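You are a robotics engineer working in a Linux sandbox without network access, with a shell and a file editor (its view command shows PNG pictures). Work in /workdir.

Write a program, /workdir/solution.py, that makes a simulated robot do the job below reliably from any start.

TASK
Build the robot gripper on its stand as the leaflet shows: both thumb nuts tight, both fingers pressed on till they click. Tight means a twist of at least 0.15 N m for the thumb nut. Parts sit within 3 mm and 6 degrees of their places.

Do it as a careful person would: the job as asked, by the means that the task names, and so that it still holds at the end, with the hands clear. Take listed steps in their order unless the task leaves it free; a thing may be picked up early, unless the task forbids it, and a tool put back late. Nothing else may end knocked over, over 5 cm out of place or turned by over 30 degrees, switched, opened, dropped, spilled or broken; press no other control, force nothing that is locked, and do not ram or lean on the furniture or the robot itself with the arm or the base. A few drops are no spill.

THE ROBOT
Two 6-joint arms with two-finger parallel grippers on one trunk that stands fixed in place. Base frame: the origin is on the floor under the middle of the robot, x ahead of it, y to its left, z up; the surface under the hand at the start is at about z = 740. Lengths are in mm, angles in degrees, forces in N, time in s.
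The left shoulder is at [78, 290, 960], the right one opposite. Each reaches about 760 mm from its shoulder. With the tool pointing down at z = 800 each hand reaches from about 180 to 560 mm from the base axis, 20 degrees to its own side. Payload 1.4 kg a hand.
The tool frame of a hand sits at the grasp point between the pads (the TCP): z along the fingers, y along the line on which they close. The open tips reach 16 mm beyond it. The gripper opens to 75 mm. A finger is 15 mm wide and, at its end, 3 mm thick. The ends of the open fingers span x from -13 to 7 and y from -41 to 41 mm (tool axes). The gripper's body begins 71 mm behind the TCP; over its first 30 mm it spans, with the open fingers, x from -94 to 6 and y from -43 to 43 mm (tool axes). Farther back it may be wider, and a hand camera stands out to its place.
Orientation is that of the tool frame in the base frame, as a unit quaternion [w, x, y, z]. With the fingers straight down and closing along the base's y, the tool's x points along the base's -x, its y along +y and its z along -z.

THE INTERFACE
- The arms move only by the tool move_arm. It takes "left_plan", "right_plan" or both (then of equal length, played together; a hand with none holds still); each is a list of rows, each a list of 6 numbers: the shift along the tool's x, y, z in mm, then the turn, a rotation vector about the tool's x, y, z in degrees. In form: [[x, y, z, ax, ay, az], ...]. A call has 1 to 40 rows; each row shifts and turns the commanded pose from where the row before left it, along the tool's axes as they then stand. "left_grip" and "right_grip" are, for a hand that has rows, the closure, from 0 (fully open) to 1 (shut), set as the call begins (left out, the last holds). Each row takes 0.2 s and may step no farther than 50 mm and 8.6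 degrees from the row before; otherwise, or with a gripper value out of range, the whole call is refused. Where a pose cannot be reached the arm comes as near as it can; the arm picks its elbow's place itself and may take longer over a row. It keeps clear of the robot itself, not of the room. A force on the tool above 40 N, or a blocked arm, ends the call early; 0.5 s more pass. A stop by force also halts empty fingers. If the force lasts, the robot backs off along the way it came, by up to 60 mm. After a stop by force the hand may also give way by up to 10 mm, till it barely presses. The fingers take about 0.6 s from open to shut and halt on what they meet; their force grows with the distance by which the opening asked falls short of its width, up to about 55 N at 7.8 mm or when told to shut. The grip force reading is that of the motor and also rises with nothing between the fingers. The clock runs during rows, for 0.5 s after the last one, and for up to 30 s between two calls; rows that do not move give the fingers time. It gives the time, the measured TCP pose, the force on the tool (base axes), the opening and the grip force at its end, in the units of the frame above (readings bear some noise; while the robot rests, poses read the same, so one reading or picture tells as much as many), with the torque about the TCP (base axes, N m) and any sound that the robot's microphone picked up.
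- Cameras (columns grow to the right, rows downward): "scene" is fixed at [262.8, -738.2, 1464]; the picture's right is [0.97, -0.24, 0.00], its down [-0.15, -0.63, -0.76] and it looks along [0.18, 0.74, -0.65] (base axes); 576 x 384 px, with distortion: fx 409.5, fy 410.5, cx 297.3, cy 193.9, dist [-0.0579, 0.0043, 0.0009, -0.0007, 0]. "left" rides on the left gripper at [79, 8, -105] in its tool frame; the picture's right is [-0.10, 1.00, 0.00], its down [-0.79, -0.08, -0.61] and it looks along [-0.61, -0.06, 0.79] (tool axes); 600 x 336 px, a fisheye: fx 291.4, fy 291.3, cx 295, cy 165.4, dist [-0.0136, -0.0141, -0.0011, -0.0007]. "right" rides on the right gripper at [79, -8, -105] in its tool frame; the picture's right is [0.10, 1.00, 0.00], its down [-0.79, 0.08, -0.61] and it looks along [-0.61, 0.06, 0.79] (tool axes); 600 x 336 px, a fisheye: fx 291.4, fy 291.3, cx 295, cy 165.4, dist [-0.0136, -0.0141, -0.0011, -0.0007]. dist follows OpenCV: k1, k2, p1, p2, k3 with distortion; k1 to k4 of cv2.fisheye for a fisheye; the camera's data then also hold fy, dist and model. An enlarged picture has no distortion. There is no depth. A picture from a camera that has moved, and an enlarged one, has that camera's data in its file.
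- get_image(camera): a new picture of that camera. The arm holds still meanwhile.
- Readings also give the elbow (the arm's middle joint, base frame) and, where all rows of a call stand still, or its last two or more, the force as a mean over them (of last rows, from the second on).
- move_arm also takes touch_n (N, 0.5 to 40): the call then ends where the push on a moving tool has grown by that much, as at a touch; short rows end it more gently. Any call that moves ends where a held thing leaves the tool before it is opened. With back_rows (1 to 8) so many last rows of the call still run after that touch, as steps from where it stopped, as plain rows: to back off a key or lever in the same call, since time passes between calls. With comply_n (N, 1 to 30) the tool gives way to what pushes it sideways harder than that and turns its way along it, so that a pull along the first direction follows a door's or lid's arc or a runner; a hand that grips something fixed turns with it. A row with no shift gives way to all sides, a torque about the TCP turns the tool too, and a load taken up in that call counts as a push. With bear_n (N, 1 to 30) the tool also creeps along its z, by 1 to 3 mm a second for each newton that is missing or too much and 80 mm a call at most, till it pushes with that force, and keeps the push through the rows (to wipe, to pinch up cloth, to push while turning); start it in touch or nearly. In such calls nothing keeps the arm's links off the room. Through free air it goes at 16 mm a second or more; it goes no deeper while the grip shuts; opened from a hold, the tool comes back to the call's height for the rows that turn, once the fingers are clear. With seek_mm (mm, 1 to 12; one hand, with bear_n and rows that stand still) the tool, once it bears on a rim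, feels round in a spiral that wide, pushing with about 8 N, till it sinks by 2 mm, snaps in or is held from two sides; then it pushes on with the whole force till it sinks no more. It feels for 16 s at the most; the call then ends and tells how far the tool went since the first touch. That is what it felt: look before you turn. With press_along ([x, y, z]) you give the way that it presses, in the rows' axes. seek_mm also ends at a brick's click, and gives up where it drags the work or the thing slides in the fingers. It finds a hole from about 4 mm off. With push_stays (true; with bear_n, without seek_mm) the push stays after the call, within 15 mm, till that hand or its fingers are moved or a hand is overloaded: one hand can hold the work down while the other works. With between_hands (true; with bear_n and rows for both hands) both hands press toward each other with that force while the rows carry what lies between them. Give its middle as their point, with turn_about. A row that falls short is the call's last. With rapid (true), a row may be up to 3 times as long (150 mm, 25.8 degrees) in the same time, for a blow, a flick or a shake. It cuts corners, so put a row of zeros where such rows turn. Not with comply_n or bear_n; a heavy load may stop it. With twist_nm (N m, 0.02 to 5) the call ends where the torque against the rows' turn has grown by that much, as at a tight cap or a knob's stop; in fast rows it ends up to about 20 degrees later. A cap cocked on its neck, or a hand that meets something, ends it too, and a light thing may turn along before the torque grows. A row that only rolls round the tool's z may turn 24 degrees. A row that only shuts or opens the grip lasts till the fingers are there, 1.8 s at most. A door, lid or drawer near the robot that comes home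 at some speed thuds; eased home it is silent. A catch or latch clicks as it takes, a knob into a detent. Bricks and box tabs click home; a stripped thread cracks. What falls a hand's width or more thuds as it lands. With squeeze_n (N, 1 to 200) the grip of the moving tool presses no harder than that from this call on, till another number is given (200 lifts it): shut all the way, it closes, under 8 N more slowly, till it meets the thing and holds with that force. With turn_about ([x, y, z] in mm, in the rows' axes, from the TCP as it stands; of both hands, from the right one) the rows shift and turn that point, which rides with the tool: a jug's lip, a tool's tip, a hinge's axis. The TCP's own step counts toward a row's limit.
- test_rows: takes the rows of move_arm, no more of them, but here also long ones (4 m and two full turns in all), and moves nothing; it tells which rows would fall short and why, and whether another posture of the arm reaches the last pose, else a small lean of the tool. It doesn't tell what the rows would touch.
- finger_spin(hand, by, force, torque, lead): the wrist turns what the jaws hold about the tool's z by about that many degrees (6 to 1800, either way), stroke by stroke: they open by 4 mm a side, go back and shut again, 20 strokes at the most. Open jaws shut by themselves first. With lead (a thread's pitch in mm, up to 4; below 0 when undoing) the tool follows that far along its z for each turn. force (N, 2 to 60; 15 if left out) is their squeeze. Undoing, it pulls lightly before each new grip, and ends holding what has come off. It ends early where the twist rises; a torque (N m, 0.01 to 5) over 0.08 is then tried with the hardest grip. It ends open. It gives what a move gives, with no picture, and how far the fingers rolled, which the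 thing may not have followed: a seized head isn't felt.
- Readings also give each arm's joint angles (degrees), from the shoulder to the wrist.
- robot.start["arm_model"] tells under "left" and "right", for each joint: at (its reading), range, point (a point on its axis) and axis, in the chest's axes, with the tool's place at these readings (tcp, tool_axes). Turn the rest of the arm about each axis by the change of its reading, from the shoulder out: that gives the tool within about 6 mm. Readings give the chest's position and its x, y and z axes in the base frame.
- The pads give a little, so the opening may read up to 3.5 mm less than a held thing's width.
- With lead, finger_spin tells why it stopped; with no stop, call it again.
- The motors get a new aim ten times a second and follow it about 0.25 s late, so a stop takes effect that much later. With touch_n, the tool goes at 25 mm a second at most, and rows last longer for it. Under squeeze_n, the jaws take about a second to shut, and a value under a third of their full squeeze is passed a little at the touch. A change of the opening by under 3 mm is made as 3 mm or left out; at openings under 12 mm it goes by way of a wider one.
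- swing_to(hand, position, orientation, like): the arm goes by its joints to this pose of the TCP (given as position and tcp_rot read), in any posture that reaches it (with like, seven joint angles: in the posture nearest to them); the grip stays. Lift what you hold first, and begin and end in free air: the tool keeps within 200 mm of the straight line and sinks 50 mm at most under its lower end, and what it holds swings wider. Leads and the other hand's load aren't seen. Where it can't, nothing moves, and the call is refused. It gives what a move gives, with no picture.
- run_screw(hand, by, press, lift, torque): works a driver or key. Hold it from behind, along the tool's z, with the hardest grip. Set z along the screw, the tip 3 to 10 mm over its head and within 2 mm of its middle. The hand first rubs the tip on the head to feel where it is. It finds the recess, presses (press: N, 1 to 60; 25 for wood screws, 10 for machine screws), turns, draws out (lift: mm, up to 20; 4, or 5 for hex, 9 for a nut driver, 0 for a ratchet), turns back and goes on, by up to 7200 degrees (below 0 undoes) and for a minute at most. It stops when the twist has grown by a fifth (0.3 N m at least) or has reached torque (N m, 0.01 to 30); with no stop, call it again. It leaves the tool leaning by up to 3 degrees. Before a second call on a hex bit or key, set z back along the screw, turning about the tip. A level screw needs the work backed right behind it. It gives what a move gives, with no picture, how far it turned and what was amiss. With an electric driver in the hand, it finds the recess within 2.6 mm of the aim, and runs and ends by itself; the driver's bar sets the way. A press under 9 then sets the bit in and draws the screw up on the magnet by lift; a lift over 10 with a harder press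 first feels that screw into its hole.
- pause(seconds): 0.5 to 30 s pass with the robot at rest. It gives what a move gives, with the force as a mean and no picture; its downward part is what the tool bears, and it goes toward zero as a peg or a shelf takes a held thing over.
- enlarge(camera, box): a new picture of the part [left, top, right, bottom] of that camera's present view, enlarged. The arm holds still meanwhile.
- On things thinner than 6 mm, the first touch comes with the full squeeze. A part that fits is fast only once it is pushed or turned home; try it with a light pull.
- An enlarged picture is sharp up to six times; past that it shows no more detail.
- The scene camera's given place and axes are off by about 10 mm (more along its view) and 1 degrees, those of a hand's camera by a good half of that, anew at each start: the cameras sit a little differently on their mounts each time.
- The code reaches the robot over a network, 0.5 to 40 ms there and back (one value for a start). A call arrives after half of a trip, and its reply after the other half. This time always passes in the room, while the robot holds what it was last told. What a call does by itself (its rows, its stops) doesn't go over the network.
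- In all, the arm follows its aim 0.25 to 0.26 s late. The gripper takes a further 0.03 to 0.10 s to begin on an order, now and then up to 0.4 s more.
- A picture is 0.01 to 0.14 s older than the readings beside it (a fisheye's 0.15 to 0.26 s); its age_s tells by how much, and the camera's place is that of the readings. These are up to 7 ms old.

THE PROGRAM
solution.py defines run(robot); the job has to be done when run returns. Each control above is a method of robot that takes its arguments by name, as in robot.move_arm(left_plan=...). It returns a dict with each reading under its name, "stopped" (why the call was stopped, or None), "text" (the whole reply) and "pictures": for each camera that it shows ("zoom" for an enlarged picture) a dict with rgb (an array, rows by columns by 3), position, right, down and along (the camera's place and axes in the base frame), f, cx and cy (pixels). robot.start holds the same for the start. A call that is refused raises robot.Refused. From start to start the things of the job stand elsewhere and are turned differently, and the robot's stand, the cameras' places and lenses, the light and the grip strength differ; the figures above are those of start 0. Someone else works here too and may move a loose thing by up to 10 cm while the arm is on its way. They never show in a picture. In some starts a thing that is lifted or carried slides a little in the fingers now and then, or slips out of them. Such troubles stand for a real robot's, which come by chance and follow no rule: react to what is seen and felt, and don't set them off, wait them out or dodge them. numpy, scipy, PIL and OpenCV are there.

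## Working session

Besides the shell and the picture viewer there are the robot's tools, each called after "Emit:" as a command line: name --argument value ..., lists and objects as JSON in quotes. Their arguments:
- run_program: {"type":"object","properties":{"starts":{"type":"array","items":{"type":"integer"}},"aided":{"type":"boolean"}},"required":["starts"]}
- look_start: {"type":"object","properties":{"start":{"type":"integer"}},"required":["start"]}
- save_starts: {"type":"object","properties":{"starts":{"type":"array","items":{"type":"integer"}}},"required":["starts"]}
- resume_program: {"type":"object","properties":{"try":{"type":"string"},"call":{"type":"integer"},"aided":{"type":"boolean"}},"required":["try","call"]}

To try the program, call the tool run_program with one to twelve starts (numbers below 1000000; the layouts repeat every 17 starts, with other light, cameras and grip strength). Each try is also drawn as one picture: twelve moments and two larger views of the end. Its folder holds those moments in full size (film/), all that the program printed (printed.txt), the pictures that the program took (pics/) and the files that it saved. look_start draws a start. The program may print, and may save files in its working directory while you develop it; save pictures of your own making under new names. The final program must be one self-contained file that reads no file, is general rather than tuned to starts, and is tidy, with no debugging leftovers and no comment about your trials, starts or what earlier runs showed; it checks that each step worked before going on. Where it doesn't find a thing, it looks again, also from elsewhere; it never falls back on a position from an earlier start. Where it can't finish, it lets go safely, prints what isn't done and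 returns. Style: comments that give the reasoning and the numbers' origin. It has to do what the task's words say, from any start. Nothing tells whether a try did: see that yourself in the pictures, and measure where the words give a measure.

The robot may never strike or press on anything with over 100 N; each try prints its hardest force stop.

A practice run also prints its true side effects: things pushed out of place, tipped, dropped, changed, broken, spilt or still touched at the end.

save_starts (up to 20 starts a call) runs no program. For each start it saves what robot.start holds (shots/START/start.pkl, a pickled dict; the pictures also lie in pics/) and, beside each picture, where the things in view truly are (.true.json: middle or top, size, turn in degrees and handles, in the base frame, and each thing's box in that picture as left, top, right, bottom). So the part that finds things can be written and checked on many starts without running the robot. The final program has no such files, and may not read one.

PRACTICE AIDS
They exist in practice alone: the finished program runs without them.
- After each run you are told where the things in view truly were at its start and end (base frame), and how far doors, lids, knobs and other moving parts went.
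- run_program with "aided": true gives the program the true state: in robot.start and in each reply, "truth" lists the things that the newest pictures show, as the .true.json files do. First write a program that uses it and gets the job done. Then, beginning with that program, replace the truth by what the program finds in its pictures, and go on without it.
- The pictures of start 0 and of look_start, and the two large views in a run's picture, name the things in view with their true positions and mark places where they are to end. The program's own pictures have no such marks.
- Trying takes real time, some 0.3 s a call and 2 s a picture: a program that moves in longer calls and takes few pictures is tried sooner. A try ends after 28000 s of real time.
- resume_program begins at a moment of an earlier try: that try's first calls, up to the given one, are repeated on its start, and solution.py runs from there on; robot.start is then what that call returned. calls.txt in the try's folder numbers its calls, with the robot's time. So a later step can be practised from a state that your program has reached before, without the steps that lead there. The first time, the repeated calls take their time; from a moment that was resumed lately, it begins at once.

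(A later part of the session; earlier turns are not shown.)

```bash
cd /workdir; sed -n 1160,1300p runs/054_start170/log.txt | grep -vE 'TEXT \[stops so far: [0-9]+\]$|blob|nudge|gate' | cut -c1-250; ls runs/054_start170/k | awk -F_ '$1>=1020 && $1<=1200' | tr '\n' ' '
```

```text
1028 1356.2  locate 0 [101] 0.69 [-1.68 -1.41  0.85 -0.56  0.09  0.31]
1030 1358.3  locate 0 [98] 0.64 [ 0.76 -0.02 -0.14 -0.07  0.12 -0.19]
1030 1358.3  at grip [ 0.76 -1.43  0.27  0.34  0.29  0.17]
1032 1359.6  locate 0 [99] 0.65 [-0.4  -0.08  0.42 -0.06  0.1   0.16]
1032 1359.6  at grip [-0.21 -0.08 -0.49 -0.22  0.19  0.09]
1033 1362.5  shut 13.30 14.00 35.00
1035 1364.2  in hand 0.68 [-1.12 -0.14  1.46  0.34  1.14  0.24] 13.30 
1035 1364.2 plan mast@[555, 169, 775]/0.90 1.67 [[l seat 14 41 1.67]]
1036 1370.0  watcher True 4502 200 352.18 0.15 -0.11
1039 1374.7  in hand 0.83 [ 1.06 -0.02  1.09  0.12  1.27  0.34] 13.30 
1041 1374.7   observe 15.9 [mast:153/0.79 stand:598/0.83 deck:170/0.83 thum:62/0.48 thum:61/0.52 shel:200/0.94 cove:238/0.64 mast:129/0.86 stand:124/0.83 deck:140/0.71 thum:97/0.67 shel:76/0.91 cove:108/0.78] [ 0.5  0.1 -0.8 -0.5 -0.5 -0.6] [-0.6  0.
1045 1377.8   observe 14.8 [mast:149/0.81 stand:626/0.79 deck:176/0.83 thum:66/0.58 thum:71/0.54 shel:173/0.93 cove:234/0.66 mast:107/0.82 stand:127/0.80 deck:140/0.71 thum:96/0.70 shel:78/0.92 cove:108/0.79] [ 0.   0.  -0.1 -0.   0.   0. ] [-0.6  0.
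1049 1380.8   observe 15.0 [mast:154/0.79 stand:592/0.84 deck:165/0.81 thum:76/0.53 thum:53/0.50 shel:206/0.92 cove:240/0.66 mast:108/0.86 stand:111/0.77 deck:135/0.71 thum:97/0.71 shel:78/0.93 cove:108/0.81] [-0.6  0.  -0.7 -0.1  0.3 -0.1] [-0.6  0.
1050 1382.5   dip to 8.50 [-1.05  0.1  11.9   0.6   1.35 -0.34] [-2.4  2.4  1.4]
1051 1383.6   sink to 3 [-0.5  -0.4   4.76 -0.18  0.12  0.05] [1.1 0.5 1.5]
1052 1384.8   sink to -2.00 [-0.12 -0.83  1.14 -0.22 -0.12 -0.05] [0.8 0.6 2.9]
1054 1384.8   observe 10.7 [mast:154/0.70 stand:560/0.82 deck:132/0.67 thum:34/0.33 pini:33/0.77 shel:148/0.99 cove:216/0.45 mast:63/0.67 stand:106/0.72 deck:133/0.71 thum:79/0.71 shel:121/0.82 cove:90/0.82] [ 1.3 -0.   0.1  0.1  0.2  0.2] [-0.4  0.1
1054 1384.8  down [ 0.31  0.42 -0.09 -0.17  0.07 -0.29]
1059 1389.0   observe 14.0 [mast:161/0.70 stand:520/0.84 deck:181/0.99 shel:109/0.97 cove:139/0.90 mast:137/0.75 stand:157/0.73 deck:132/0.73 thum:94/0.66 shel:93/0.87 cove:107/0.78] [ 0.1  0.  -0.   0.  -0.   0.1] [-0.5 -0.1  0.1]
1059 1389.0   guesses [0.70]
1059 1389.0 SEATED mast [ 0.49  0.34 -0.02  0.02 -0.01  0.09] 0.70
1059 1389.0 checkpoint 16 cpu 167.19
1059 1389.0 plan camera@[491, -240, 753]/0.66 0.89 [[r [ 491. -240.] 42 30 0.44] [r seat 42 30 0.44]]
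1062 1392.6  locate 0 [305] 0.70 [-1.79 -0.95 -0.03  0.31  0.01  0.16]
1064 1394.7  locate 0 [286] 0.66 [ 0.21 -0.28 -0.1  -0.17 -0.1   0.37]
1064 1394.7  at grip [ 1.69  2.13  1.08 -0.6   0.26 -0.39]
1066 1396.0  locate 0 [271] 0.64 [ 0.51 -0.42  0.12 -0.1  -0.04  0.  ]
1066 1396.0  at grip [-0.74 -0.02  0.22 -0.14 -0.28 -0.58]
1067 1399.0  shut 41.50 42.00 30.70
1069 1400.7  in hand 0.66 [ 0.39  0.09 -0.7   0.53  3.38 -0.03] 41.50 
1069 1400.7 plan camera@[492, -239, 753]/0.66 0.54 [[r seat 42 33 0.54]]
1070 1406.7  watcher True 4525 200 332.98 0.42 -0.13
1073 1411.2  in hand 0.77 [-0.09 -0.04  0.31 -0.44 -2.73 -0.38] 41.50 
1075 1411.2   observe 31.8 [came:435/0.80 mast:163/0.66 stand:303/0.89 deck:100/0.99 thum:29/0.44 shel:140/1.00 cove:120/0.85 came:127/0.64 mast:164/0.74 stand:94/0.65 deck:98/0.80 thum:50/0.56 shel:47/0.96 cove:103/0.93] [ 0.1 -0.  -0.1  0.1 -0.1  0
1079 1415.0   observe 30.6 [came:466/0.78 mast:139/0.64 stand:284/0.90 deck:86/0.99 pini:39/0.62 shel:116/0.99 cove:144/0.73 came:129/0.64 mast:153/0.73 stand:103/0.68 deck:83/0.84 thum:55/0.61 shel:49/0.98 cove:107/0.89] [ 0.  -0.  -0.   0.1 -0.   0
1085 1420.0   observe 30.1 [came:470/0.77 mast:122/0.64 stand:189/0.89 deck:81/0.98 pini:41/0.45 shel:85/0.99 cove:141/0.80 came:123/0.65 mast:141/0.73 stand:113/0.71 deck:100/0.85 thum:49/0.66 shel:49/0.98 cove:103/0.94] [ 0.1  0.1 -0.2 -0.1  0.  -0
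1087 1423.1   dip to 3.50 [-1.83 -0.81  1.45 -1.19  1.23  0.16] [-3.  -3.3  0.5]
1088 1424.0   sink to 2.00 [-1.26  1.18  0.88  0.13  0.06  0.13] [ 5.3  5.9 -0.9]
1090 1424.0   observe 25.8 [came:513/0.77 mast:64/0.53 stand:182/0.78 deck:36/1.00 pini:48/0.38 shel:83/0.97 cove:180/0.76 came:131/0.66 mast:73/0.68 stand:144/0.67 deck:98/0.87 thum:49/0.63 shel:51/0.98 cove:97/0.91] [-0.1 -0.   0.1 -0.  -0.3  0.   
1090 1424.0  down [-0.61 -0.53 -0.21  0.08  0.98  0.12]
1095 1428.4   observe 30.2 [came:551/0.77 mast:60/0.57 stand:284/0.87 deck:245/0.59 pini:42/0.36 shel:129/0.98 cove:321/0.87 came:289/0.74 mast:71/0.69 stand:142/0.73 deck:91/0.80 thum:47/0.56 shel:39/0.97 cove:101/0.92] [ 1.1  0.8 -0.5 -0.   0.8  0.
1095 1428.4   guesses [0.70]
1095 1428.4 SEATED camera [-0.14 -0.17 -0.49  0.11 -0.2  -0.03] 0.70
1095 1428.4 checkpoint 17 cpu 173.84
1098 1434.2  watcher True 3197 200 215.20 0.35 0.03
1100 1434.2   observe 26.9 [fing:90/0.93 fing:217/0.77 deck:79/1.00 thum:36/0.82 shel:39/0.87 cove:172/0.80 fing:83/0.87 fing:174/0.77 thum:98/0.89 pini:46/0.17 cove:88/0.81] [ 0.3 -0.7  0.5  0.1  0.1  1.1  0.8 -0.4  0.1 -0.4 -0.2  0.6] [-0.4 -0.1  0
1100 1434.2 FINAL 0 [-0.31  4.61] [ 0.19 -1.24  0.44 -4.38 -0.21  0.61] [ 0.3  -0.28  0.52  0.33 -0.3   0.46]
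1101 1438.2  watcher True 3244 200 338.69 0.30 -0.04
1105 1440.8   observe 26.0 [fing:102/0.94 fing:187/0.68 thum:37/0.90 cove:140/0.76 fing:59/0.85 fing:168/0.75 thum:71/0.92 pini:45/0.15 cove:127/0.86] [ 0.   0.2  0.4  0.  -0.3  0.9 -0.1 -0.2 -0.2  0.  -0.2  0.6] [-0.2 -0.1 -0.1]
1105 1440.8 FINAL 0 [-0.15  4.27] [ 0.31 -1.02  0.34 -3.97 -0.17  0.62] [ 0.39 -0.3   0.62  0.16 -0.32  0.29]
1108 1443.5   observe 22.0 [fing:84/0.83 fing:185/0.62 cove:95/0.75 fing:45/0.74 fing:167/0.75 thum:68/0.96 pini:42/0.17 cove:126/0.87] [ 0.3 -0.4  0.1 -0.1 -0.2  0.7  0.7 -0.1 -0.4 -0.1 -0.4  0.6] [-0.2 -0.   0. ]
1108 1443.5 FINAL 0 [-0.28  4.56] [ 0.39 -0.96  0.42 -4.14 -0.34  0.57] [ 0.33 -0.36  0.61  0.19 -0.33  0.11]
1114 1452.8  pushed 1.50 [-0.67  1.48] 22.40
1119 1456.9   observe 23.5 [fing:83/0.81 fing:159/0.82 cove:102/0.75 fing:49/0.70 fing:166/0.75 thum:67/0.95 pini:45/0.25 cove:125/0.86] [-0.9  0.1  0.3  0.2 -1.1  1.   0.   0.3 -0.6  0.6 -0.4  0.6] [-0.2  0.1  0.1]
1119 1456.9 FINAL 0 [-0.11  1.22] [ 0.58 -0.6   0.24 -1.38 -0.37  0.57] [-0.18 -0.37  0.68  0.6  -0.43  0.42]
1123 1465.2  watcher True 3414 200 246.57 0.42 -0.21
1125 1465.2   observe 28.0 [fing:99/0.87 fing:181/0.83 pini:29/0.18 thum:105/0.82 cove:162/0.85 fing:89/0.94 fing:194/0.73 pini:30/0.30 thum:40/0.81 cove:48/0.91] [-0.1  0.4  0.4 -0.2  0.4 -1.2 -0.1  0.5 -0.3  0.1  0.  -0.7] [-0.6  0.2  0.1]
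1125 1465.2 FINAL 1 [-9.69  2.3 ] [-9.93 -0.33  0.23 -1.9   0.01 -0.66] [ 0.26  0.22  0.71 -0.18  0.29 -0.54]
1127 1475.3  watcher True 3352 200 327.34 0.25 0.01
1131 1480.2   observe 28.9 [fing:83/0.83 fing:165/0.75 thum:64/0.74 cove:87/0.68 fing:73/0.87 fing:183/0.87 pini:43/0.59 thum:85/0.94 cove:122/0.78] [-0.5 -0.2  0.1  0.1 -1.  -1.3 -0.5 -0.7  0.2 -1.2 -0.3 -1. ] [-0.5  0.2 -0.1]
1131 1480.2 FINAL 1 [-9.99  1.8 ] [-9.84  0.09  0.22 -1.19 -0.34 -0.98] [ 0.38  0.31  0.29 -0.27  0.21 -0.37]
1134 1482.9   observe 23.3 [fing:79/0.74 fing:165/0.63 thum:66/0.69 cove:57/0.74 fing:39/0.70 fing:162/0.86 pini:46/0.42 thum:92/0.89 cove:129/0.82] [ 1.2  0.3  0.1 -0.9  0.9 -0.8 -0.2 -0.2 -0.3  0.4 -0.4 -1.1] [-0.6  0.1 -0.1]
1134 1482.9 FINAL 1 [-10.12   2.12] [-9.9  -0.16  0.28 -1.6  -0.43 -1.08] [ 0.48  0.4   0.3  -1.35  0.49  0.27]
1143 1495.4  pushed 1.50 [-1.1   0.86] 22.40
1148 1499.4   observe 4.1 [fing:78/0.41 fing:143/0.33 thum:65/0.77 cove:72/0.70 fing:39/0.18 fing:182/0.31 pini:45/0.59 thum:86/0.90 cove:131/0.60] [ 0.3  0.4  0.3 -0.1 -0.3 -0.2  0.3 -0.7  0.2 -0.5  0.1 -0.6] [-0.6  0.2 -0.1]
1148 1499.4   resought 10.2/4.5 [fing:59/0.65 fing:143/0.33 thum:65/0.74 cove:70/0.73 fing:40/0.84 fing:160/0.35 pini:45/0.63 thum:83/0.91 cove:131/0.60] [-0.4 -0.3 -0.4  0.2  0.  -0.1 -0.  -0.5  0.1 -0.5 -0.  -0.3] [-0.6  0.2 -0.1]
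1148 1499.4 FINAL 1 [-8.56  0.29] [-8.98 -1.17 -0.02 -1.01  0.08 -0.95] [-0.6   8.77  0.63  0.17  0.79  0.6 ]
1157 1512.5  pushed 1.50 [-1.42 -0.19] 22.10
1161 1517.3  pushed 2.00 [-0.44  0.1 ] 22.10
1162 1518.7  pushed 3.00 [-0.52  1.87] 22.10
1167 1522.7   observe 2.5 [fing:75/0.36 fing:143/0.28 thum:66/0.75 cove:64/0.71 fing:40/0.29 fing:174/0.32 pini:47/0.64 thum:85/0.91 cove:131/0.38] [ 0.1  0.2 -1.1  0.1  1.5 -0.6 -1.3 -0.3 -0.2 -0.3  0.6 -0.2] [-0.2  0.2 -0.1]
1167 1522.7   resought 2.9/2.8 [fing:78/0.39 fing:149/0.30 thum:67/0.74 cove:68/0.70 fing:40/0.21 fing:179/0.29 pini:46/0.65 thum:86/0.90 cove:149/0.48] [-0.  -0.1 -0.   0.   1.1  0.1 -0.1 -0.2 -0.1 -0.1  0.3  0.1] [-0.6  0.2 -0.1]
1167 1522.7 FINAL 1 [-8.02 -0.38] [-9.26 -3.56  2.86 -2.34  0.87 -0.17] [-0.6   0.46 -0.94  0.99  2.94 -0.41]
1176 1536.6  pushed 1.50 [-4.52 -1.72] 21.40
1180 1541.4  pushed 2.00 [-4.2  -3.11] 21.40
1184 1546.2  pushed 3.00 [-4.1  -3.17] 21.40
1189 1550.3   observe 4.6 [fing:80/0.61 fing:141/0.38 thum:79/0.72 cove:29/0.64 fing:43/0.38 fing:180/0.19 pini:47/0.27 thum:88/0.92 cove:136/0.46] [-0.1  1.1  0.7  0.1 -0.  -0.9  0.2 -0.1 -0.1 -0.6 -0.1 -0.1] [-0.1  0.2 -0.1]
1189 1550.3   resought 6.2/5.1 [fing:93/0.64 fing:172/0.38 thum:80/0.71 cove:30/0.65 fing:48/0.45 fing:188/0.29 pini:48/0.31 thum:85/0.90 cove:138/0.45] [ 0.  -0.   0.1  0.6 -0.  -0.3  0.1  0.6  0.2 -1.5 -0.1  0.1] [-0.2  0.2 -0.2]
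1189 1550.3 FINAL 1 [-4.43  1.73] [-4.14 -1.21  0.1  -2.18 -0.19  0.06] [ 2.81  1.11  1.47  0.62  2.17 -1.2 ]
1020_290_observe_finger_pad.pkl 1020_291_observe_finger_pad.pkl 1025_292_observe_finger_pad.pkl 1025_293_observe_finger_pad.pkl 1028_294_locate_mast.pkl 1030_295_locate_mast.pkl 1032_296_locate_mast.pkl 1035_297_hand_mast.pkl 1039_298_hand_mast.pkl 1041_299_observe_mast.pkl 1041_300_observe_mast.pkl 1045_301_observe_mast.pkl 1045_302_observe_mast.pkl 1049_303_observe_mast.pkl 1049_304_observe_mast.pkl 1054_305_observe_mast.pkl 1054_306_observe_mast.pkl 1059_307_observe_mast.pkl 1059_308_observe_mast.pkl 1062_309_locate_camera.pkl 1064_310_locate_camera.pkl 1066_311_locate_camera.pkl 1069_312_hand_camera.pkl 1073_313_hand_camera.pkl 1075_314_observe_camera.pkl 1075_315_observe_camera.pkl 1079_316_observe_camera.pkl 1079_317_observe_camera.pkl 1085_318_observe_camera.pkl 1085_319_observe_camera.pkl 1090_320_observe_camera.pkl 1090_321_observe_camera.pkl 1095_322_observe_camera.pkl 1095_323_observe_camera.pkl 1100_324_observe_finger_pad.pkl 1100_325_observe_finger_pad.pkl 1105_326_observe_finger_pad.pkl 1105_327_observe_finger_pad.pkl 1108_328_observe_finger_pad.pkl 1108_329_observe_finger_pad.pkl 1119_330_observe_finger_pad.pkl 1119_331_observe_finger_pad.pkl 1125_332_observe_finger_pad.pkl 1125_333_observe_finger_pad.pkl 1131_334_observe_finger_pad.pkl 1131_335_observe_finger_pad.pkl 1134_336_observe_finger_pad.pkl 1134_337_observe_finger_pad.pkl 1148_338_observe_finger_pad.pkl 1148_339_observe_finger_pad.pkl 1148_340_observe_finger_pad.pkl 1148_341_observe_finger_pad.pkl 1167_342_observe_finger_pad.pkl 1167_343_observe_finger_pad.pkl 1167_344_observe_finger_pad.pkl 1167_345_observe_finger_pad.pkl 1189_346_observe_finger_pad.pkl 1189_347_observe_finger_pad.pkl 1189_348_observe_finger_pad.pkl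 1189_349_observe_finger_pad.pkl 
```

```bash
cd /workdir; python dev/kv.py 054_start170 332-345 cols=4 size=320; cat dev/kv.py | head -30
```

```text
4
"""kv.py run pattern-or-numbers... [size=] [cols=] [raw] -> tmp/m.png of kept pictures with overlays"""
import sys; sys.path[:0]=['/workdir/src','/workdir/dev']
from viz import *
from i_grasp import *
import ck,glob,os
def loadk(f):
    d=ck.load(f); p=Picture.__new__(Picture); p.rgb=cv2.imdecode(d['jpg'],1)[...,::-1].copy(); p.f=d['f']; p.centre=d['centre']; p.size=np.array(p.rgb.shape[1::-1]); p.pose=d['pose']; p.grey=d['grey']
    p.hand=(hand_model(round(d['width'],1)),inv(d['mount'])); return p,d['solids']
if __name__=='__main__':
    o=dict(a.split('=') for a in sys.argv[2:] if '=' in a); run=glob.glob('/workdir/runs/'+sys.argv[1]+'*')[0]
    fs=sorted(glob.glob(run+'/k/*.pkl'),key=lambda f:int(os.path.basename(f).split('_')[1]))
    sel=[]
    for a in sys.argv[2:]:
        if '=' in a: continue
        if a[0].isdigit():
            lo,hi=(a.split('-')*2)[:2]; sel+=[f for f in fs if int(lo)<=int(os.path.basename(f)[:4])<=int(hi)]
        else: sel+=[f for f in fs if a in os.path.basename(f)]
    size=int(o.get('size',400)); ims=[]
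    for f in sel:
        p,solids=loadk(f); k=size/p.size.max()
        ims.append(overlay(p,[] if o.get('raw') else solids,k,gamma=1))
    mont(ims,int(o.get('cols',3)),labels=[os.path.basename(f)[:-4] for f in sel]); print(len(ims))
```

View /workdir/tmp/m.png

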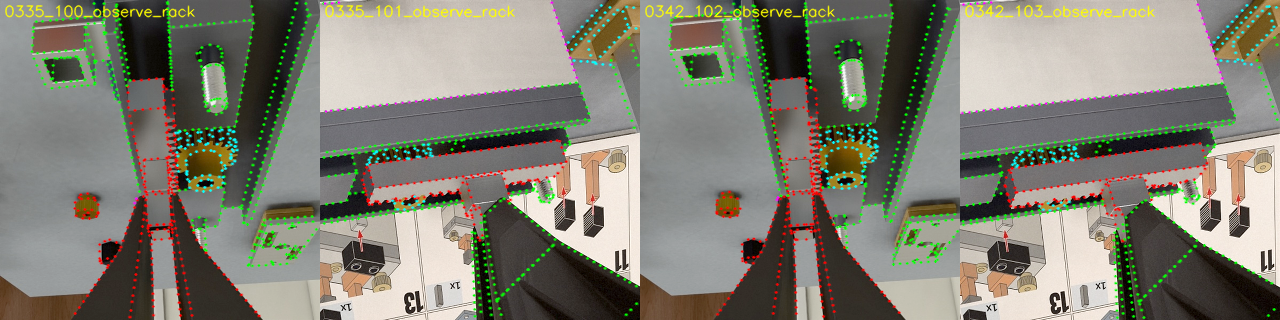

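```bash
cd /workdir; python dev/kv.py 054_start170 1025 1119-1167 cols=4 size=330
```

```text
18
```

View /workdir/tmp/m.png

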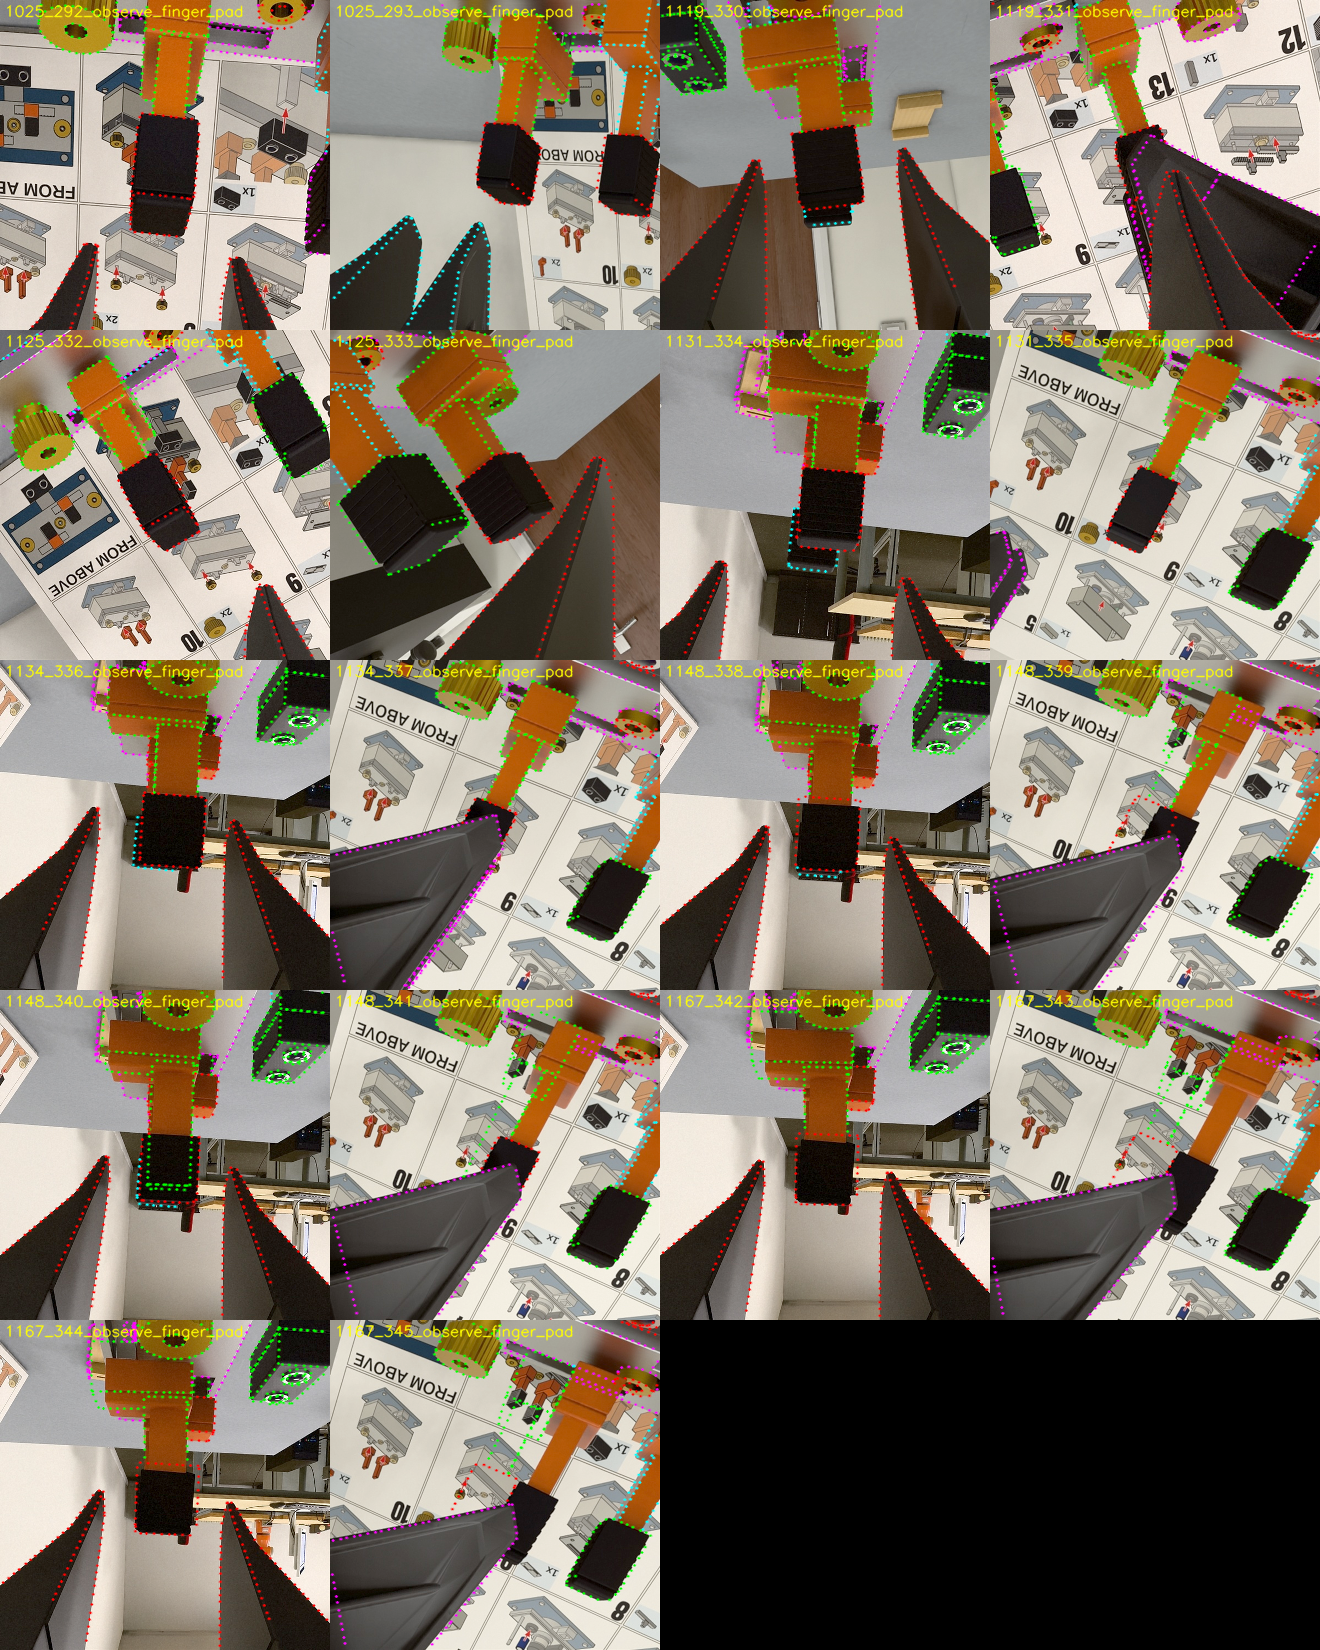

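```bash
cd /workdir; cat src/b_fit.py
```

```text
from a_geom import *
from functools import cached_property


# ----------------------------------------------------------------------------------------------
# Pictures, and the fitting of models to their edges.
# ----------------------------------------------------------------------------------------------

# Brightness, strength of colour and hue (degrees) against the table's grey: the ranges that take in
# about nine tenths of the pixels of each material, in light and in shade.
ANY = (-999, 999)
TINTS = {"orange": (ANY, (0.5, 9), (-20, 12)), "brass": (ANY, (0.6, 9), (12, 30)), "wood": (ANY, (0.3, 1.7), (4, 24)),
         "green": (ANY, (0.3, 9), (28, 140)), "blue": (ANY, (0.4, 9), (155, 205)), "navy": (ANY, (0.4, 9), (155, 205)),
         "black": ((-9, -0.7), (0, 0.9), ANY), "steel": ((-1.6, 9), (0, 0.5), ANY), "slate": ((-1.8, 0), (0, 0.25), ANY),
         "cream": ((-1, 9), (0, 0.35), ANY), "bright": ((-1.2, 9), (0, 0.35), ANY), "white": ((0.25, 9), (0, 0.35), ANY),
         "glare": ((0.4, 9), ANY, ANY), "table": ((-0.75, 0.22), (0, 0.2), ANY)}


class Picture:
    """An enlarged picture, which is a plain pinhole view. Its frame: x right, y down, z along."""

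    def __init__(self, data):
        self.rgb = np.asarray(data["rgb"])
        self.f, self.centre = float(data["f"]), np.array([data["cx"], data["cy"]], float)
        self.size = np.array(self.rgb.shape[1::-1])
        self.told = camera_pose(data)
        self.grey = None  # the bare table's colour, as this camera shows it

    def pixels(self, points):
        return self.f * points[..., :2] / np.maximum(points[..., 2:], 1.0) + self.centre

    def rays(self, pixels):
        flat = (np.asarray(pixels, float) - self.centre) / self.f
        return np.concatenate([flat, np.ones(flat.shape[:-1] + (1,))], -1)

    def holds(self, pixels, margin=3):
        return ((pixels >= margin) & (pixels < self.size - 1 - margin)).all(-1)

    @cached_property
    def slopes(self):
        """Colour gradients, in units of the picture's grain. A logarithm evens out light and shade."""
        image = self.rgb.astype(np.float32)
        image = cv2.GaussianBlur(np.log(image + 0.35 * image.mean() + 4), (0, 0), 0.9)
        dx, dy = cv2.Scharr(image, -1, 1, 0) / 32, cv2.Scharr(image, -1, 0, 1) / 32
        grain = max(float(np.median(np.sqrt((dx * dx + dy * dy).sum(-1)))), 0.004)
        return dx / grain, dy / grain

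    @cached_property
    def logs(self):
        """Logarithms of brightness, of red over blue, and of green over both."""
        logs = np.log(cv2.GaussianBlur(self.rgb.astype(np.float32), (0, 0), 1.0) + 6)
        return logs @ np.array([[1, 1, 1], [3, 0, -3], [-1.5, 3, -1.5]], np.float32).T / 3

    @cached_property
    def tints(self):
        """For each tint, the pixels that could have it."""
        light, red, green = np.moveaxis(self.logs - self.grey.astype(np.float32), -1, 0)
        values = light, np.hypot(red, green), (np.degrees(np.arctan2(green, red)) + 90) % 360 - 90
        return {name: np.all([(v >= low) & (v <= high) for v, (low, high) in zip(values, ranges)], 0)
                for name, ranges in TINTS.items()}


def camera_pose(data):
    axes = np.array([data["right"], data["down"], data["along"]], float).T
    return pose(Rotation.from_matrix(axes).as_matrix(), data["position"])


def sample(image, pixels):
    pixels = pixels.astype(np.float32)
    return cv2.remap(image, pixels[..., 0], pixels[..., 1], cv2.INTER_LINEAR, borderMode=cv2.BORDER_CONSTANT)


def visible_edges(picture, model, T, others=(), spacing=5.0):
    """A model's edge points that the picture shows, about spacing pixels apart, with their normals
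    in the picture. T is the model's pose in the camera; others are (model, pose) that may hide it."""
    eye = inv(T)[:3, 3]
    points, along = model.lines(eye)
    seen = apply(T, points)
    pixels = picture.pixels(seen)
    tangent = picture.pixels(seen + EDGE_STEP * along @ T[:3, :3].T) - pixels
    length = norm(tangent)
    marks = np.floor(np.cumsum(np.minimum(length, spacing)) / spacing + 1e-6)
    keep = np.flatnonzero((np.diff(marks, prepend=0) > 0) & picture.holds(pixels) & (seen[:, 2] > 20))
    reach = 1 - 0.4 / norm(seen[keep])
    clear = model.hit(eye, points[keep] - eye)[0] > reach
    for other, where in others:
        back = inv(where)
        clear &= other.hit(back[:3, 3], seen[keep] @ back[:3, :3].T)[0] > reach
    keep = keep[clear]
    return points[keep], unit(tangent[keep])[:, ::-1] * [1, -1]


def edge_profiles(picture, pixels, normals, reach):
    """Edge strength across each model edge, from -reach to reach pixels."""
    steps = np.arange(-reach - 1, reach + 2)
    tangents = normals[:, ::-1] * [-1, 1]
    line = pixels[:, None] + steps[:, None] * normals[:, None]
    dx, dy = (sum(sample(g, line + s * tangents[:, None]) for s in (-1.7, 0, 1.7)) / 3 for g in picture.slopes)
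    nx, ny = (normals[:, i, None, None].astype(np.float32) for i in (0, 1))
    across, slant = norm(dx * nx + dy * ny), norm(dx * ny - dy * nx)
    return across, slant


def edge_marks(picture, pixels, normals, reach):
    """Candidate edges across each model edge: offsets in pixels, and a belief from 0 to 1."""
    across, slant = edge_profiles(picture, pixels, normals, reach)
    before, here, after = across[:, :-2], across[:, 1:-1], across[:, 2:]
    peak = (here > before) & (here >= after)
    offset = np.arange(-reach, reach + 1) + 0.5 * (after - before) / np.maximum(2 * here - before - after, 1e-6) * peak
    strength = np.maximum(here - 2.2 * slant[:, 1:-1] - 1.0, 0)
    belief = peak * strength / (strength + 3.0)
    best = np.argsort(-belief, 1)[:, :6]
    return np.take_along_axis(offset, best, 1), np.take_along_axis(belief, best, 1)


class Fit:
    """What fit() found: parameters, their covariance, and per term the count of visible edge points
    and the share of them that lie on an edge of the picture."""

    def __init__(self, values, covariance, counts, shares):
        self.values, self.covariance, self.counts, self.shares = values, covariance, counts, shares
        self.spread = np.sqrt(np.diag(covariance))
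        self.share = float(np.dot(counts, shares) / max(1, sum(counts)))


def fit(terms, places, spread, reaches=(14, 7, 3), spacing=5.0):
    """Fit parameters so that model edges fall on picture edges.

    terms: (picture, model, what may hide it) each; places(values) gives each term's pose in its
    camera. spread: how far each parameter is expected to lie from zero. Each edge point is drawn to
    all picture edges within its reach by a weight that narrows step by step, so that a wrong
    neighbour does not hold it."""
    spread = np.asarray(spread, float)
    values, prior = np.zeros(len(spread)), np.diag(spread ** -2.0)
    edges, moved = None, 0.0
    for reach in reaches:
        now = places(values)
        if edges is None or moved > 5:
            edges, moved = [visible_edges(*term[:2], T, term[2], spacing) for term, T in zip(terms, now)], 0.0
        counts = [len(points) for points, _ in edges]
        if not any(counts):
            return Fit(values, np.diag(spread ** 2), counts, [0.0] * len(terms))
        nudged = np.array([places(values + 1e-3 * e) for e in np.eye(len(values))])
        rows, marks = [], []
        for k, ((picture, _, _), (points, normals)) in enumerate(zip(terms, edges)):
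            if len(points):
                pixels = picture.pixels(apply(now[k], points))
                others = picture.pixels(np.swapaxes(nudged[:, k, :3, :3] @ points.T + nudged[:, k, :3, 3:], 1, 2))
                rows.append(((others - pixels) * normals).sum(-1).T / 1e-3)
                marks.append(edge_marks(picture, pixels, normals, reach))
        rows, (offsets, beliefs) = np.vstack(rows), (np.vstack(v) for v in zip(*marks))
        step = np.zeros(len(values))
        for width in np.repeat(np.geomspace(reach / 2, max(0.7, reach / 6), 4), 3):
            weight = beliefs * np.exp(-0.5 * ((offsets - (rows @ step)[:, None]) / width) ** 2)
            total = weight.sum(1)
            aim = (weight * offsets).sum(1) / np.maximum(total, 1e-9)
            # Neighbouring points err alike, so each counts as a tenth of a measurement.
            trust = 0.1 * total / (total + 0.15) / width ** 2
            information = rows.T @ (rows * trust[:, None]) + prior
            step = np.linalg.solve(information, rows.T @ (trust * aim) - prior @ values)
        values, moved = values + step, moved + np.abs(rows @ step).max()
    on_edge = np.minimum(1.5 * (beliefs * np.exp(-0.5 * ((offsets - (rows @ step)[:, None]) / 1.2) ** 2)).max(1), 1)
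    shares = [float(s.mean()) if len(s) else 0.0 for s in np.split(on_edge, np.cumsum(counts)[:-1])]
    return Fit(values, np.linalg.inv(information), counts, shares)


def shift_scores(picture, solids, reach, others, coarse):
    """Slide the edges of (model, pose in the camera) pairs over the picture, by up to reach pixels in
    steps of coarse. Gives the edge points, and a map of how many of them meet an edge at each shift."""
    edges = [visible_edges(picture, model, T, [s for s in (*solids, *others) if s[1] is not T], 7.0) for model, T in solids]
    points = np.vstack([apply(T, points) for (points, _), (_, T) in zip(edges, solids)])
    normals = np.vstack([normals for _, normals in edges])
    maps = direction_maps(picture, coarse)
    r = int(reach / coarse) + 1
    padded = np.pad(maps, ((0, 0), (r, r), (r, r)))
    cells = np.minimum((picture.pixels(points) / coarse).astype(int), np.array(maps.shape[:0:-1]) - 1)
    total = np.zeros((2 * r + 1, 2 * r + 1), np.float32)
    for (u, v), b in zip(cells, direction_bins(normals, len(maps))):
        total += padded[b, v:v + 2 * r + 1, u:u + 2 * r + 1]
    return points, total


def best_shift(picture, solids, reach, others=(), coarse=3):
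    """The turn about the camera that brings some solids to their best match, and that match from 0 to 1."""
    points, total = shift_scores(picture, solids, reach, others, coarse)
    if len(points) < 8:
        return np.eye(4), 0.0
    cell = np.array(np.unravel_index(total.argmax(), total.shape)[::-1]) - len(total) // 2
    middle = points.mean(0)
    a, b = unit(middle), unit(picture.rays(picture.pixels(middle) + coarse * cell))
    return pose(turn(np.degrees(np.cross(a, b)))), float(total.max() / len(points))


def best_place(views, solids, reach, coarse=4):
    """The shift in space, up to reach mm each way, at which some solids (base frame) match best in all
    views, and that match. views: (picture, what may hide the solids in it) each."""
    steps = np.linspace(-reach, reach, 37)
    grid = np.stack(np.meshgrid(steps, steps, steps), -1).reshape(len(steps), -1, 3)
    score = -0.03 * norm(grid) / reach
    for picture, others in views:
        back = inv(picture.pose)
        far = norm(apply(back, solids[0][1][:3, 3]))
        points, total = shift_scores(picture, [(m, back @ W) for m, W in solids], 1.5 * reach * picture.f / far, others, coarse)
        if len(points):
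            cells = (picture.pixels(points.mean(0) + grid @ picture.pose[:3, :3]) - picture.pixels(points.mean(0))) / coarse
            score += sample(total, cells + len(total) // 2) / (len(points) + 30) / len(views)
    return grid.reshape(-1, 3)[score.argmax()], float(score.max())


def best_slide(picture, model, T, slides, others, coarse=6):
    """Of some shifts in the camera's frame, the one at which most of a model's edge points meet an edge,
    and how many do beyond chance. Unlike a shift of the picture, this holds for a big thing close by."""
    points, normals = visible_edges(picture, model, T, others, 9.0)
    maps = direction_maps(picture, coarse)
    pixels = picture.pixels(apply(T, points) + slides[:, None])
    u, v = np.moveaxis(np.clip(pixels / coarse, 0, np.array(maps.shape[:0:-1]) - 1).astype(int), -1, 0)
    scores = ((maps[direction_bins(normals, len(maps)), v, u] - 0.15) * picture.holds(pixels)).sum(1)
    return slides[scores.argmax()], float(scores.max())


def direction_bins(normals, count):
    return np.round(np.arctan2(normals[:, 1], normals[:, 0]) / np.pi * count).astype(int) % count


def direction_maps(picture, coarse, count=12):
    """For each of count directions, a shrunk map of where the picture has edges that face that way."""
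    cache = picture.__dict__.setdefault("_maps", {})
    if coarse not in cache:
        dx, dy = picture.slopes
        xx, yy, xy = (cv2.blur((a * b).sum(-1), (3, 3)) for a, b in ((dx, dx), (dy, dy), (dx, dy)))
        strength = np.maximum(np.sqrt(np.hypot(xx - yy, 2 * xy)) - 2.0, 0)
        strength /= strength + 3.0
        angle = np.arctan2(2 * xy, xx - yy) / 2
        maps = []
        for k in range(count):
            one = strength * np.maximum(np.cos(2 * (angle - k * np.pi / count)), 0) ** 6
            one = cv2.dilate(one, np.ones((coarse, coarse), np.uint8))[coarse // 2::coarse, coarse // 2::coarse]
            maps.append(cv2.GaussianBlur(one, (0, 0), 0.6))
        cache[coarse] = np.array(maps)
    return cache[coarse]
```

```bash
cd /workdir; for r in runs/054_start*; do echo "== $r"; grep -E 'FINAL|HALT|Trace|Stuck|rack off' $r/log.txt | cut -c1-75 | awk '{$1="";$2="";print}' | head -22 | tr '\n' ';' | cut -c1-1300; echo; done 2>&1 | grep -v '^$' | sed -n 3,30p
```

```text
== runs/054_start171
  HALT the shell is not where it was;  rack off by [ 0. -0.7 0. ];  rack off by [-0. 2.19 -0. ];  rack off by [-0. 0.85 -0. ];  FINAL 0 [-0.08 0.36] [ 0.38 -0.96 -0.07 -1.03 -0.14 0.84] [ 0;  FINAL 1 [0.96 5.54] [ 1.26 0.27 0.1 -4.03 0.21 1.62] [-0.2;  FINAL 1 [1.36 5.93] [ 1.47 -0.17 0.46 -4.63 0.29 1.37] [ 0.0;  FINAL 1 [1.35 5.8 ] [ 1.54 0.08 0.44 -4.33 0.19 1.23] [-0.1;  FINAL 1 [0.91 1.12] [ 1.13 0.79 0.12 -0.32 0.1 1.11] [ 0.3;  FINAL 0 [-0.38 0.69] [ 0.22 -1.03 0.29 -1.32 -0.3 0.57] [0.;  FINAL 1 [0.78 1.34] [ 1.23 0.75 0.28 -0.53 -0.04 1.21] [ 0.4;
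== runs/054_start173
  HALT the deck is not where it was;  rack off by [0. 0.67 0. ];  rack off by [0. 0.55 0. ];  FINAL 0 [0.96 3.35] [-0.2 -0.43 -0.04 -2.85 1.07 0.85] [-0.1;  FINAL 0 [0.41 3.56] [-0.11 -0.47 0.02 -3.04 0.64 0.98] [-0.1;  FINAL 0 [-0.26 3.6 ] [ 0.33 -0.4 0.11 -3.04 -0.17 1.02] [-0;  FINAL 0 [1.16 0.31] [ 0.99 0.24 -0.24 -0.1 0.27 0.64] [-0.1;  FINAL 1 [-0.82 5.08] [-0.16 -0.44 0.46 -4.18 -0.17 1.19] [ 0;  FINAL 1 [-0.28 5.11] [-0.47 -0.44 0.32 -4.16 0.3 0.62] [ 0;  FINAL 1 [-0.07 5.38] [-0.61 -0.43 0.56 -4.35 0.56 0.55] [ 0;  FINAL 1 [-1.06 1.34] [-0.96 0.36 0.1 -0.77 0.07 0.61] [ 0;  FINAL 0 [0.73 0.23] [ 1.03 0.42 -0.04 0.12 -0.14 0.35] [-0.2;  FINAL 1 [-1.45 1.21] [-0.92 0.38 0.28 -0.69 -0.15 1.02] [ 0;
== runs/054_start174
  HALT the shell slipped from the jaws;  HALT the jaws missed the shell, and may have upset it;  HALT the deck is not where it was;  HALT the jaws missed the pinion, and may have upset it;  HALT the right arm met something on its way;  HALT the finger slipped from the jaws;  rack off by [0. 1.1 0. ];  rack off by [0. 0.8 0. ];  rack off by [-0. -5.44 -0. ];  rack off by [0. 0.68 0. ];  FINAL 0 [-1.23 4.88] [-0.95 -0.96 0.39 -4.4 0.02 0.85] [ 0;  FINAL 0 [-1.02 4.62] [-0.69 -0.77 0.46 -4.06 -0.02 0.82] [ 0;  FINAL 0 [-1.07 4.75] [-0.82 -0.55 0.35 -4. 0.04 0.87] [ 0;  FINAL 0 [0.01 1.2 ] [ 0.14 -0.06 0.12 -0.97 0.03 0.53] [ 0.3;  FINAL 1 [0.2 2.67] [ 0.68 -0.51 0.45 -2.45 -0.01 1.37] [0.26;  FINAL 1 [0.23 2.54] [ 0.91 -0.4 0.33 -2.27 -0.15 1.4 ] [ 0.4;  FINAL 1 [0.25 2.67] [ 0.81 -0.62 0.32 -2.53 -0.08 1.32] [ 0.5;  FINAL 1 [ 0.03 -0.07] [ 0.43 -0.32 0.11 -0.23 -0.15 0.62] [ 0;  FINAL 0 [-0.09 0.89] [ 0.14 0.24 0.2 -0.52 -0.05 0.51] [0.;  FINAL 1 [0.24 0.08] [ 0.44 -0.21 0.28 -0.27 0.03 0.75] [ 0.3;
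== runs/054_start177
  HALT something keeps the rack from lining up;  rack off by [ 0. -0.28 0. ];  rack off by [-0. 1.31 -0. ];  rack off by [-0. 1.25 -0. ];  rack off by [-0. 1.1 -0. ];  rack off by [-0. 1.07 -0. ];  HALT out of the right arm's reach;  FINAL 0 [0.94 0.45] [ 1.09 -0.58 0.08 -0.75 -0.13 -0.05] [-0.4;  FINAL 1 [2.67 5.2 ] [ 2.4 -0.49 0.32 -4.18 0.07 -0.5 ] [0.3;  FINAL 1 [1.43 4.69] [ 2.23 -0.53 -0.03 -3.82 -0.77 -0.7 ] [-0.0;  FINAL 1 [2.75 6.12] [ 3.28 -1.36 1.21 -5.6 -0.31 0.29] [1.04;  FINAL 1 [-0.93 4.56] [ 0.21 0.07 0.35 -3.33 -0.81 0.11] [-0;  FINAL 1 [0.23 1.11] [-0.62 0.29 0.12 -0.59 0.6 -0.1 ] [ 0.5;  FINAL 0 [0.97 0.63] [ 1. -0.52 0.03 -0.84 -0.04 -0.05] [-0.3;  FINAL 1 [-0.25 0.77] [-0.82 0.13 -0.18 -0.46 0.37 -0.22] [ 0;
== runs/054_start178
  HALT the jaws missed the pinion, and may have upset it;  rack off by [0. 0.53 0. ];  rack off by [0. 0.15 0. ];  FINAL 0 [0.8 4.33] [ 1.21 -1.26 0.5 -4.2 -0.12 0.69] [ 0.4;  FINAL 0 [1.4 4.02] [ 1.4 -1.34 0.56 -4.03 0.2 0.75] [ 0.4;  FINAL 0 [1.29 4.14] [ 1.39 -1.24 0.46 -4.04 0.14 0.79] [ 0.3;  FINAL 0 [1.01 4.21] [ 1.14 -1.18 0.45 -4.07 0.18 1.04] [ 0.2;  FINAL 0 [1.06 0.36] [ 1.07 -0.58 0.18 -0.77 0.25 1.1 ] [-0.1;  FINAL 1 [3.57 3.93] [ 3.14 -0.44 0.31 -3.16 0.05 -1.02] [ 0.0;  FINAL 1 [3.76 3.54] [ 3.6 -0.47 0.3 -2.89 -0.18 -1.15] [-0.0;  FINAL 1 [3.64 3.63] [ 3.52 -0.59 0.27 -3.03 -0.25 -1.31] [-0.1;  FINAL 1 [0.8 1.05] [ 0.75 0.28 0.22 -0.48 -0.25 -1.2 ] [ 0.3;  FINAL 0 [0.87 0.22] [ 1.05 -0.06 0.23 -0.27 0.06 0.85] [ 0.6;  FINAL 1 [0.71 1.07] [ 0.63 0.24 0.35 -0.53 -0.18 -1.03] [0.38;
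== runs/054_start179
  HALT no grip fits the rack as it seems to lie;  rack off by [0. 1.01 0. ];  rack off by [0. 0.77 0. ];  rack off by [0. 0.74 0. ];  FINAL 0 [2.62 4.06] [ 3.22 -1.35 0.39 -4.08 -0.21 0.87] [ 0.2;  FINAL 0 [2.75 4.03] [ 3.19 -1.52 0.7 -4.17 -0.13 0.75] [ 0.2;  FINAL 0 [2.75 4.17] [ 3.31 -1.56 0.68 -4.31 -0.21 0.78] [ 0.0;  FINAL 0 [ 0.66 -0.08] [ 0.66 -0.3 0.3 -0.23 0.26 1.09] [ 0;  FINAL 1 [-0.22 1.02] [ 0.03 0.38 0.29 -0.54 0.02 0.89] [-0;  FINAL 0 [ 0.37 -0.07] [ 0.54 -0.14 0.22 -0.13 0.12 1.07] [ 0;
== runs/054_start180
  HALT the pinion is not where it was;  HALT the jaws missed the pinion, and may have upset it;  HALT the pinion slipped from the jaws;  HALT the jaws missed the rack, and may have upset it;  HALT the rack slipped from the jaws;  HALT the finger slipped from the jaws;  rack off by [ 0. -0.87 0. ];  rack off by [ 0. -0.95 0. ];  FINAL 0 [0.24 4.61] [ 1.3 -0.61 0.44 -4. -0.35 1.63] [ 0.3;  FINAL 0 [0.77 4.36] [ 1.6 -0.69 0.44 -3.88 -0.15 1.76] [0.55;  FINAL 0 [0.73 4.53] [ 1.6 -0.65 0.35 -3.98 -0.16 1.82] [ 0.3;  FINAL 0 [1.03 0.66] [ 1.55 0.23 0.12 -0.41 -0.1 1.23] [-0.1;  FINAL 1 [-2.93 0.42] [-3.22 -0.4 0.05 -0.57 0.08 -0.54] [0.;  FINAL 1 [-2.96 0.23] [-3.04 -0.21 0.15 -0.27 -0.12 -0.78] [ 0;  FINAL 1 [-3.06 0.31] [-3.06 -0.33 -0.07 -0.42 -0.17 -0.73] [ 0;  FINAL 1 [0.29 0.42] [ 0.55 0.36 0.01 -0.04 -0.2 -0.03] [ 0.3;  FINAL 0 [1.03 0.15] [ 1.46 0.04 0.33 -0.12 -0.21 0.46] [-0.2;  FINAL 1 [0.17 0.18] [ 0.56 0.17 0.06 0. -0.32 -0.14] [ 0.5;
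== runs/054_start181
  HALT no grip fits the thumb nut as it seems to lie;  HALT the shell won't go in;  HALT the shell won't go in;  HALT the left arm met something on its way;  HALT no grip fits the thumb nut as it seems to lie;  HALT no grip fits the thumb nut as it seems to lie;  HALT no grip fits the thumb nut as it seems to lie;  Traceback (most recent call last):;  grip brings the %s to its place" % thing.kind.name);  grip brings the thumb nut to its place;
== runs/054_start183
  HALT the cover had to be put down;  rack off by [0. 1.91 0. ];  rack off by [0. 1.73 0. ];  rack off by [0. 0.46 0. ];  rack off by [0. 0.26 0. ];  FINAL 0 [-0.36 -0.31] [-0.47 -0.89 0.13 -0.4 -0.03 -0.45] [ 0;  FINAL 1 [-0.45 3.57] [-0.69 -0.56 0.19 -3.02 0.06 -0.45] [0.;  FINAL 1 [-0.66 3.28] [-0.63 -0.22 0.28 -2.56 -0.14 -0.45] [ 0;  FINAL 1 [-0.74 3.36] [-0.52 -0.02 0.26 -2.46 -0.28 -0.44] [ 0;  FINAL 1 [-0.11 0.96] [ 0.14 0.41 0.13 -0.39 -0.24 -0.25] [ 0;  FINAL 0 [-0.21 -0.19] [-0.47 -1. 0.03 -0.56 0.11 -0.35] [ 0;  FINAL 1 [0.21 0.85] [ 0.11 0.22 -0.24 -0.46 0.07 -0.03] [ 0.3;
== runs/054_start185
  HALT the jaws missed the pinion, and may have upset it;  HALT the jaws missed the pinion, and may have upset it;  HALT the rack lies the other way round;  HALT the rack lies the other way round;  HALT the rack slipped from the jaws;  rack off by [ 0. -1.36 0. ];  rack off by [ 0. -1.16 0. ];  rack off by [ 0. -0.96 0. ];  rack off by [ 0. -1.28 0. ];  rack off by [ 0. -0.99 0. ];  FINAL 0 [-0.33 1.04] [ 0.34 -0.03 -0.02 -0.8 -0.47 0.1 ] [-0;  FINAL 1 [-1.53 1.55] [-2.12 -0.49 0.3 -1.48 0.37 -0.27] [-0;  FINAL 1 [-1.94 1.57] [-2.03 -0.66 0.27 -1.63 -0.01 -0.28] [-0;  FINAL 1 [-2.18 1.54] [-1.86 -0.7 0.25 -1.62 -0.34 -0.44] [-0;  FINAL 1 [-0.54 0.92] [-0.1 -0.47 0.21 -1.01 -0.37 -0.2 ] [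 0;  FINAL 0 [-0.24 0.91] [ 0.11 0.23 0.27 -0.51 -0.23 0.1 ] [-0;  FINAL 1 [-0.15 1.01] [-0.35 -0.17 0.15 -0.88 0.18 0.16] [ 0;
== runs/054_start186
  rack off by [-0. -0.3 -0. ];  rack off by [0. 1.81 0. ];  rack off by [0. 1.42 0. ];  rack off by [0. 1.29 0. ];  rack off by [0. 1.16 0. ];  FINAL 0 [-0.06 4.41] [ 0.13 -1.17 0.43 -4.15 -0.07 0.28] [-0;  FINAL 0 [-0.08 4.62] [-0.09 -1.07 0.54 -4.27 0.19 0.67] [-0;  FINAL 0 [-0.34 4.69] [-0.09 -1.26 0.67 -4.46 -0.03 0.58] [-0;  FINAL 0 [0.63 0.32] [ 0.57 -0.22 0.19 -0.45 0.25 0.85] [ 0.0;  FINAL 1 [0.89 0.65] [ 0.43 -0.3 0.08 -0.65 0.18 -0.67] [0.3;  FINAL 0 [0.49 0.19] [ 0.77 -0.41 -0.04 -0.46 -0.12 0.37] [0.14;
```

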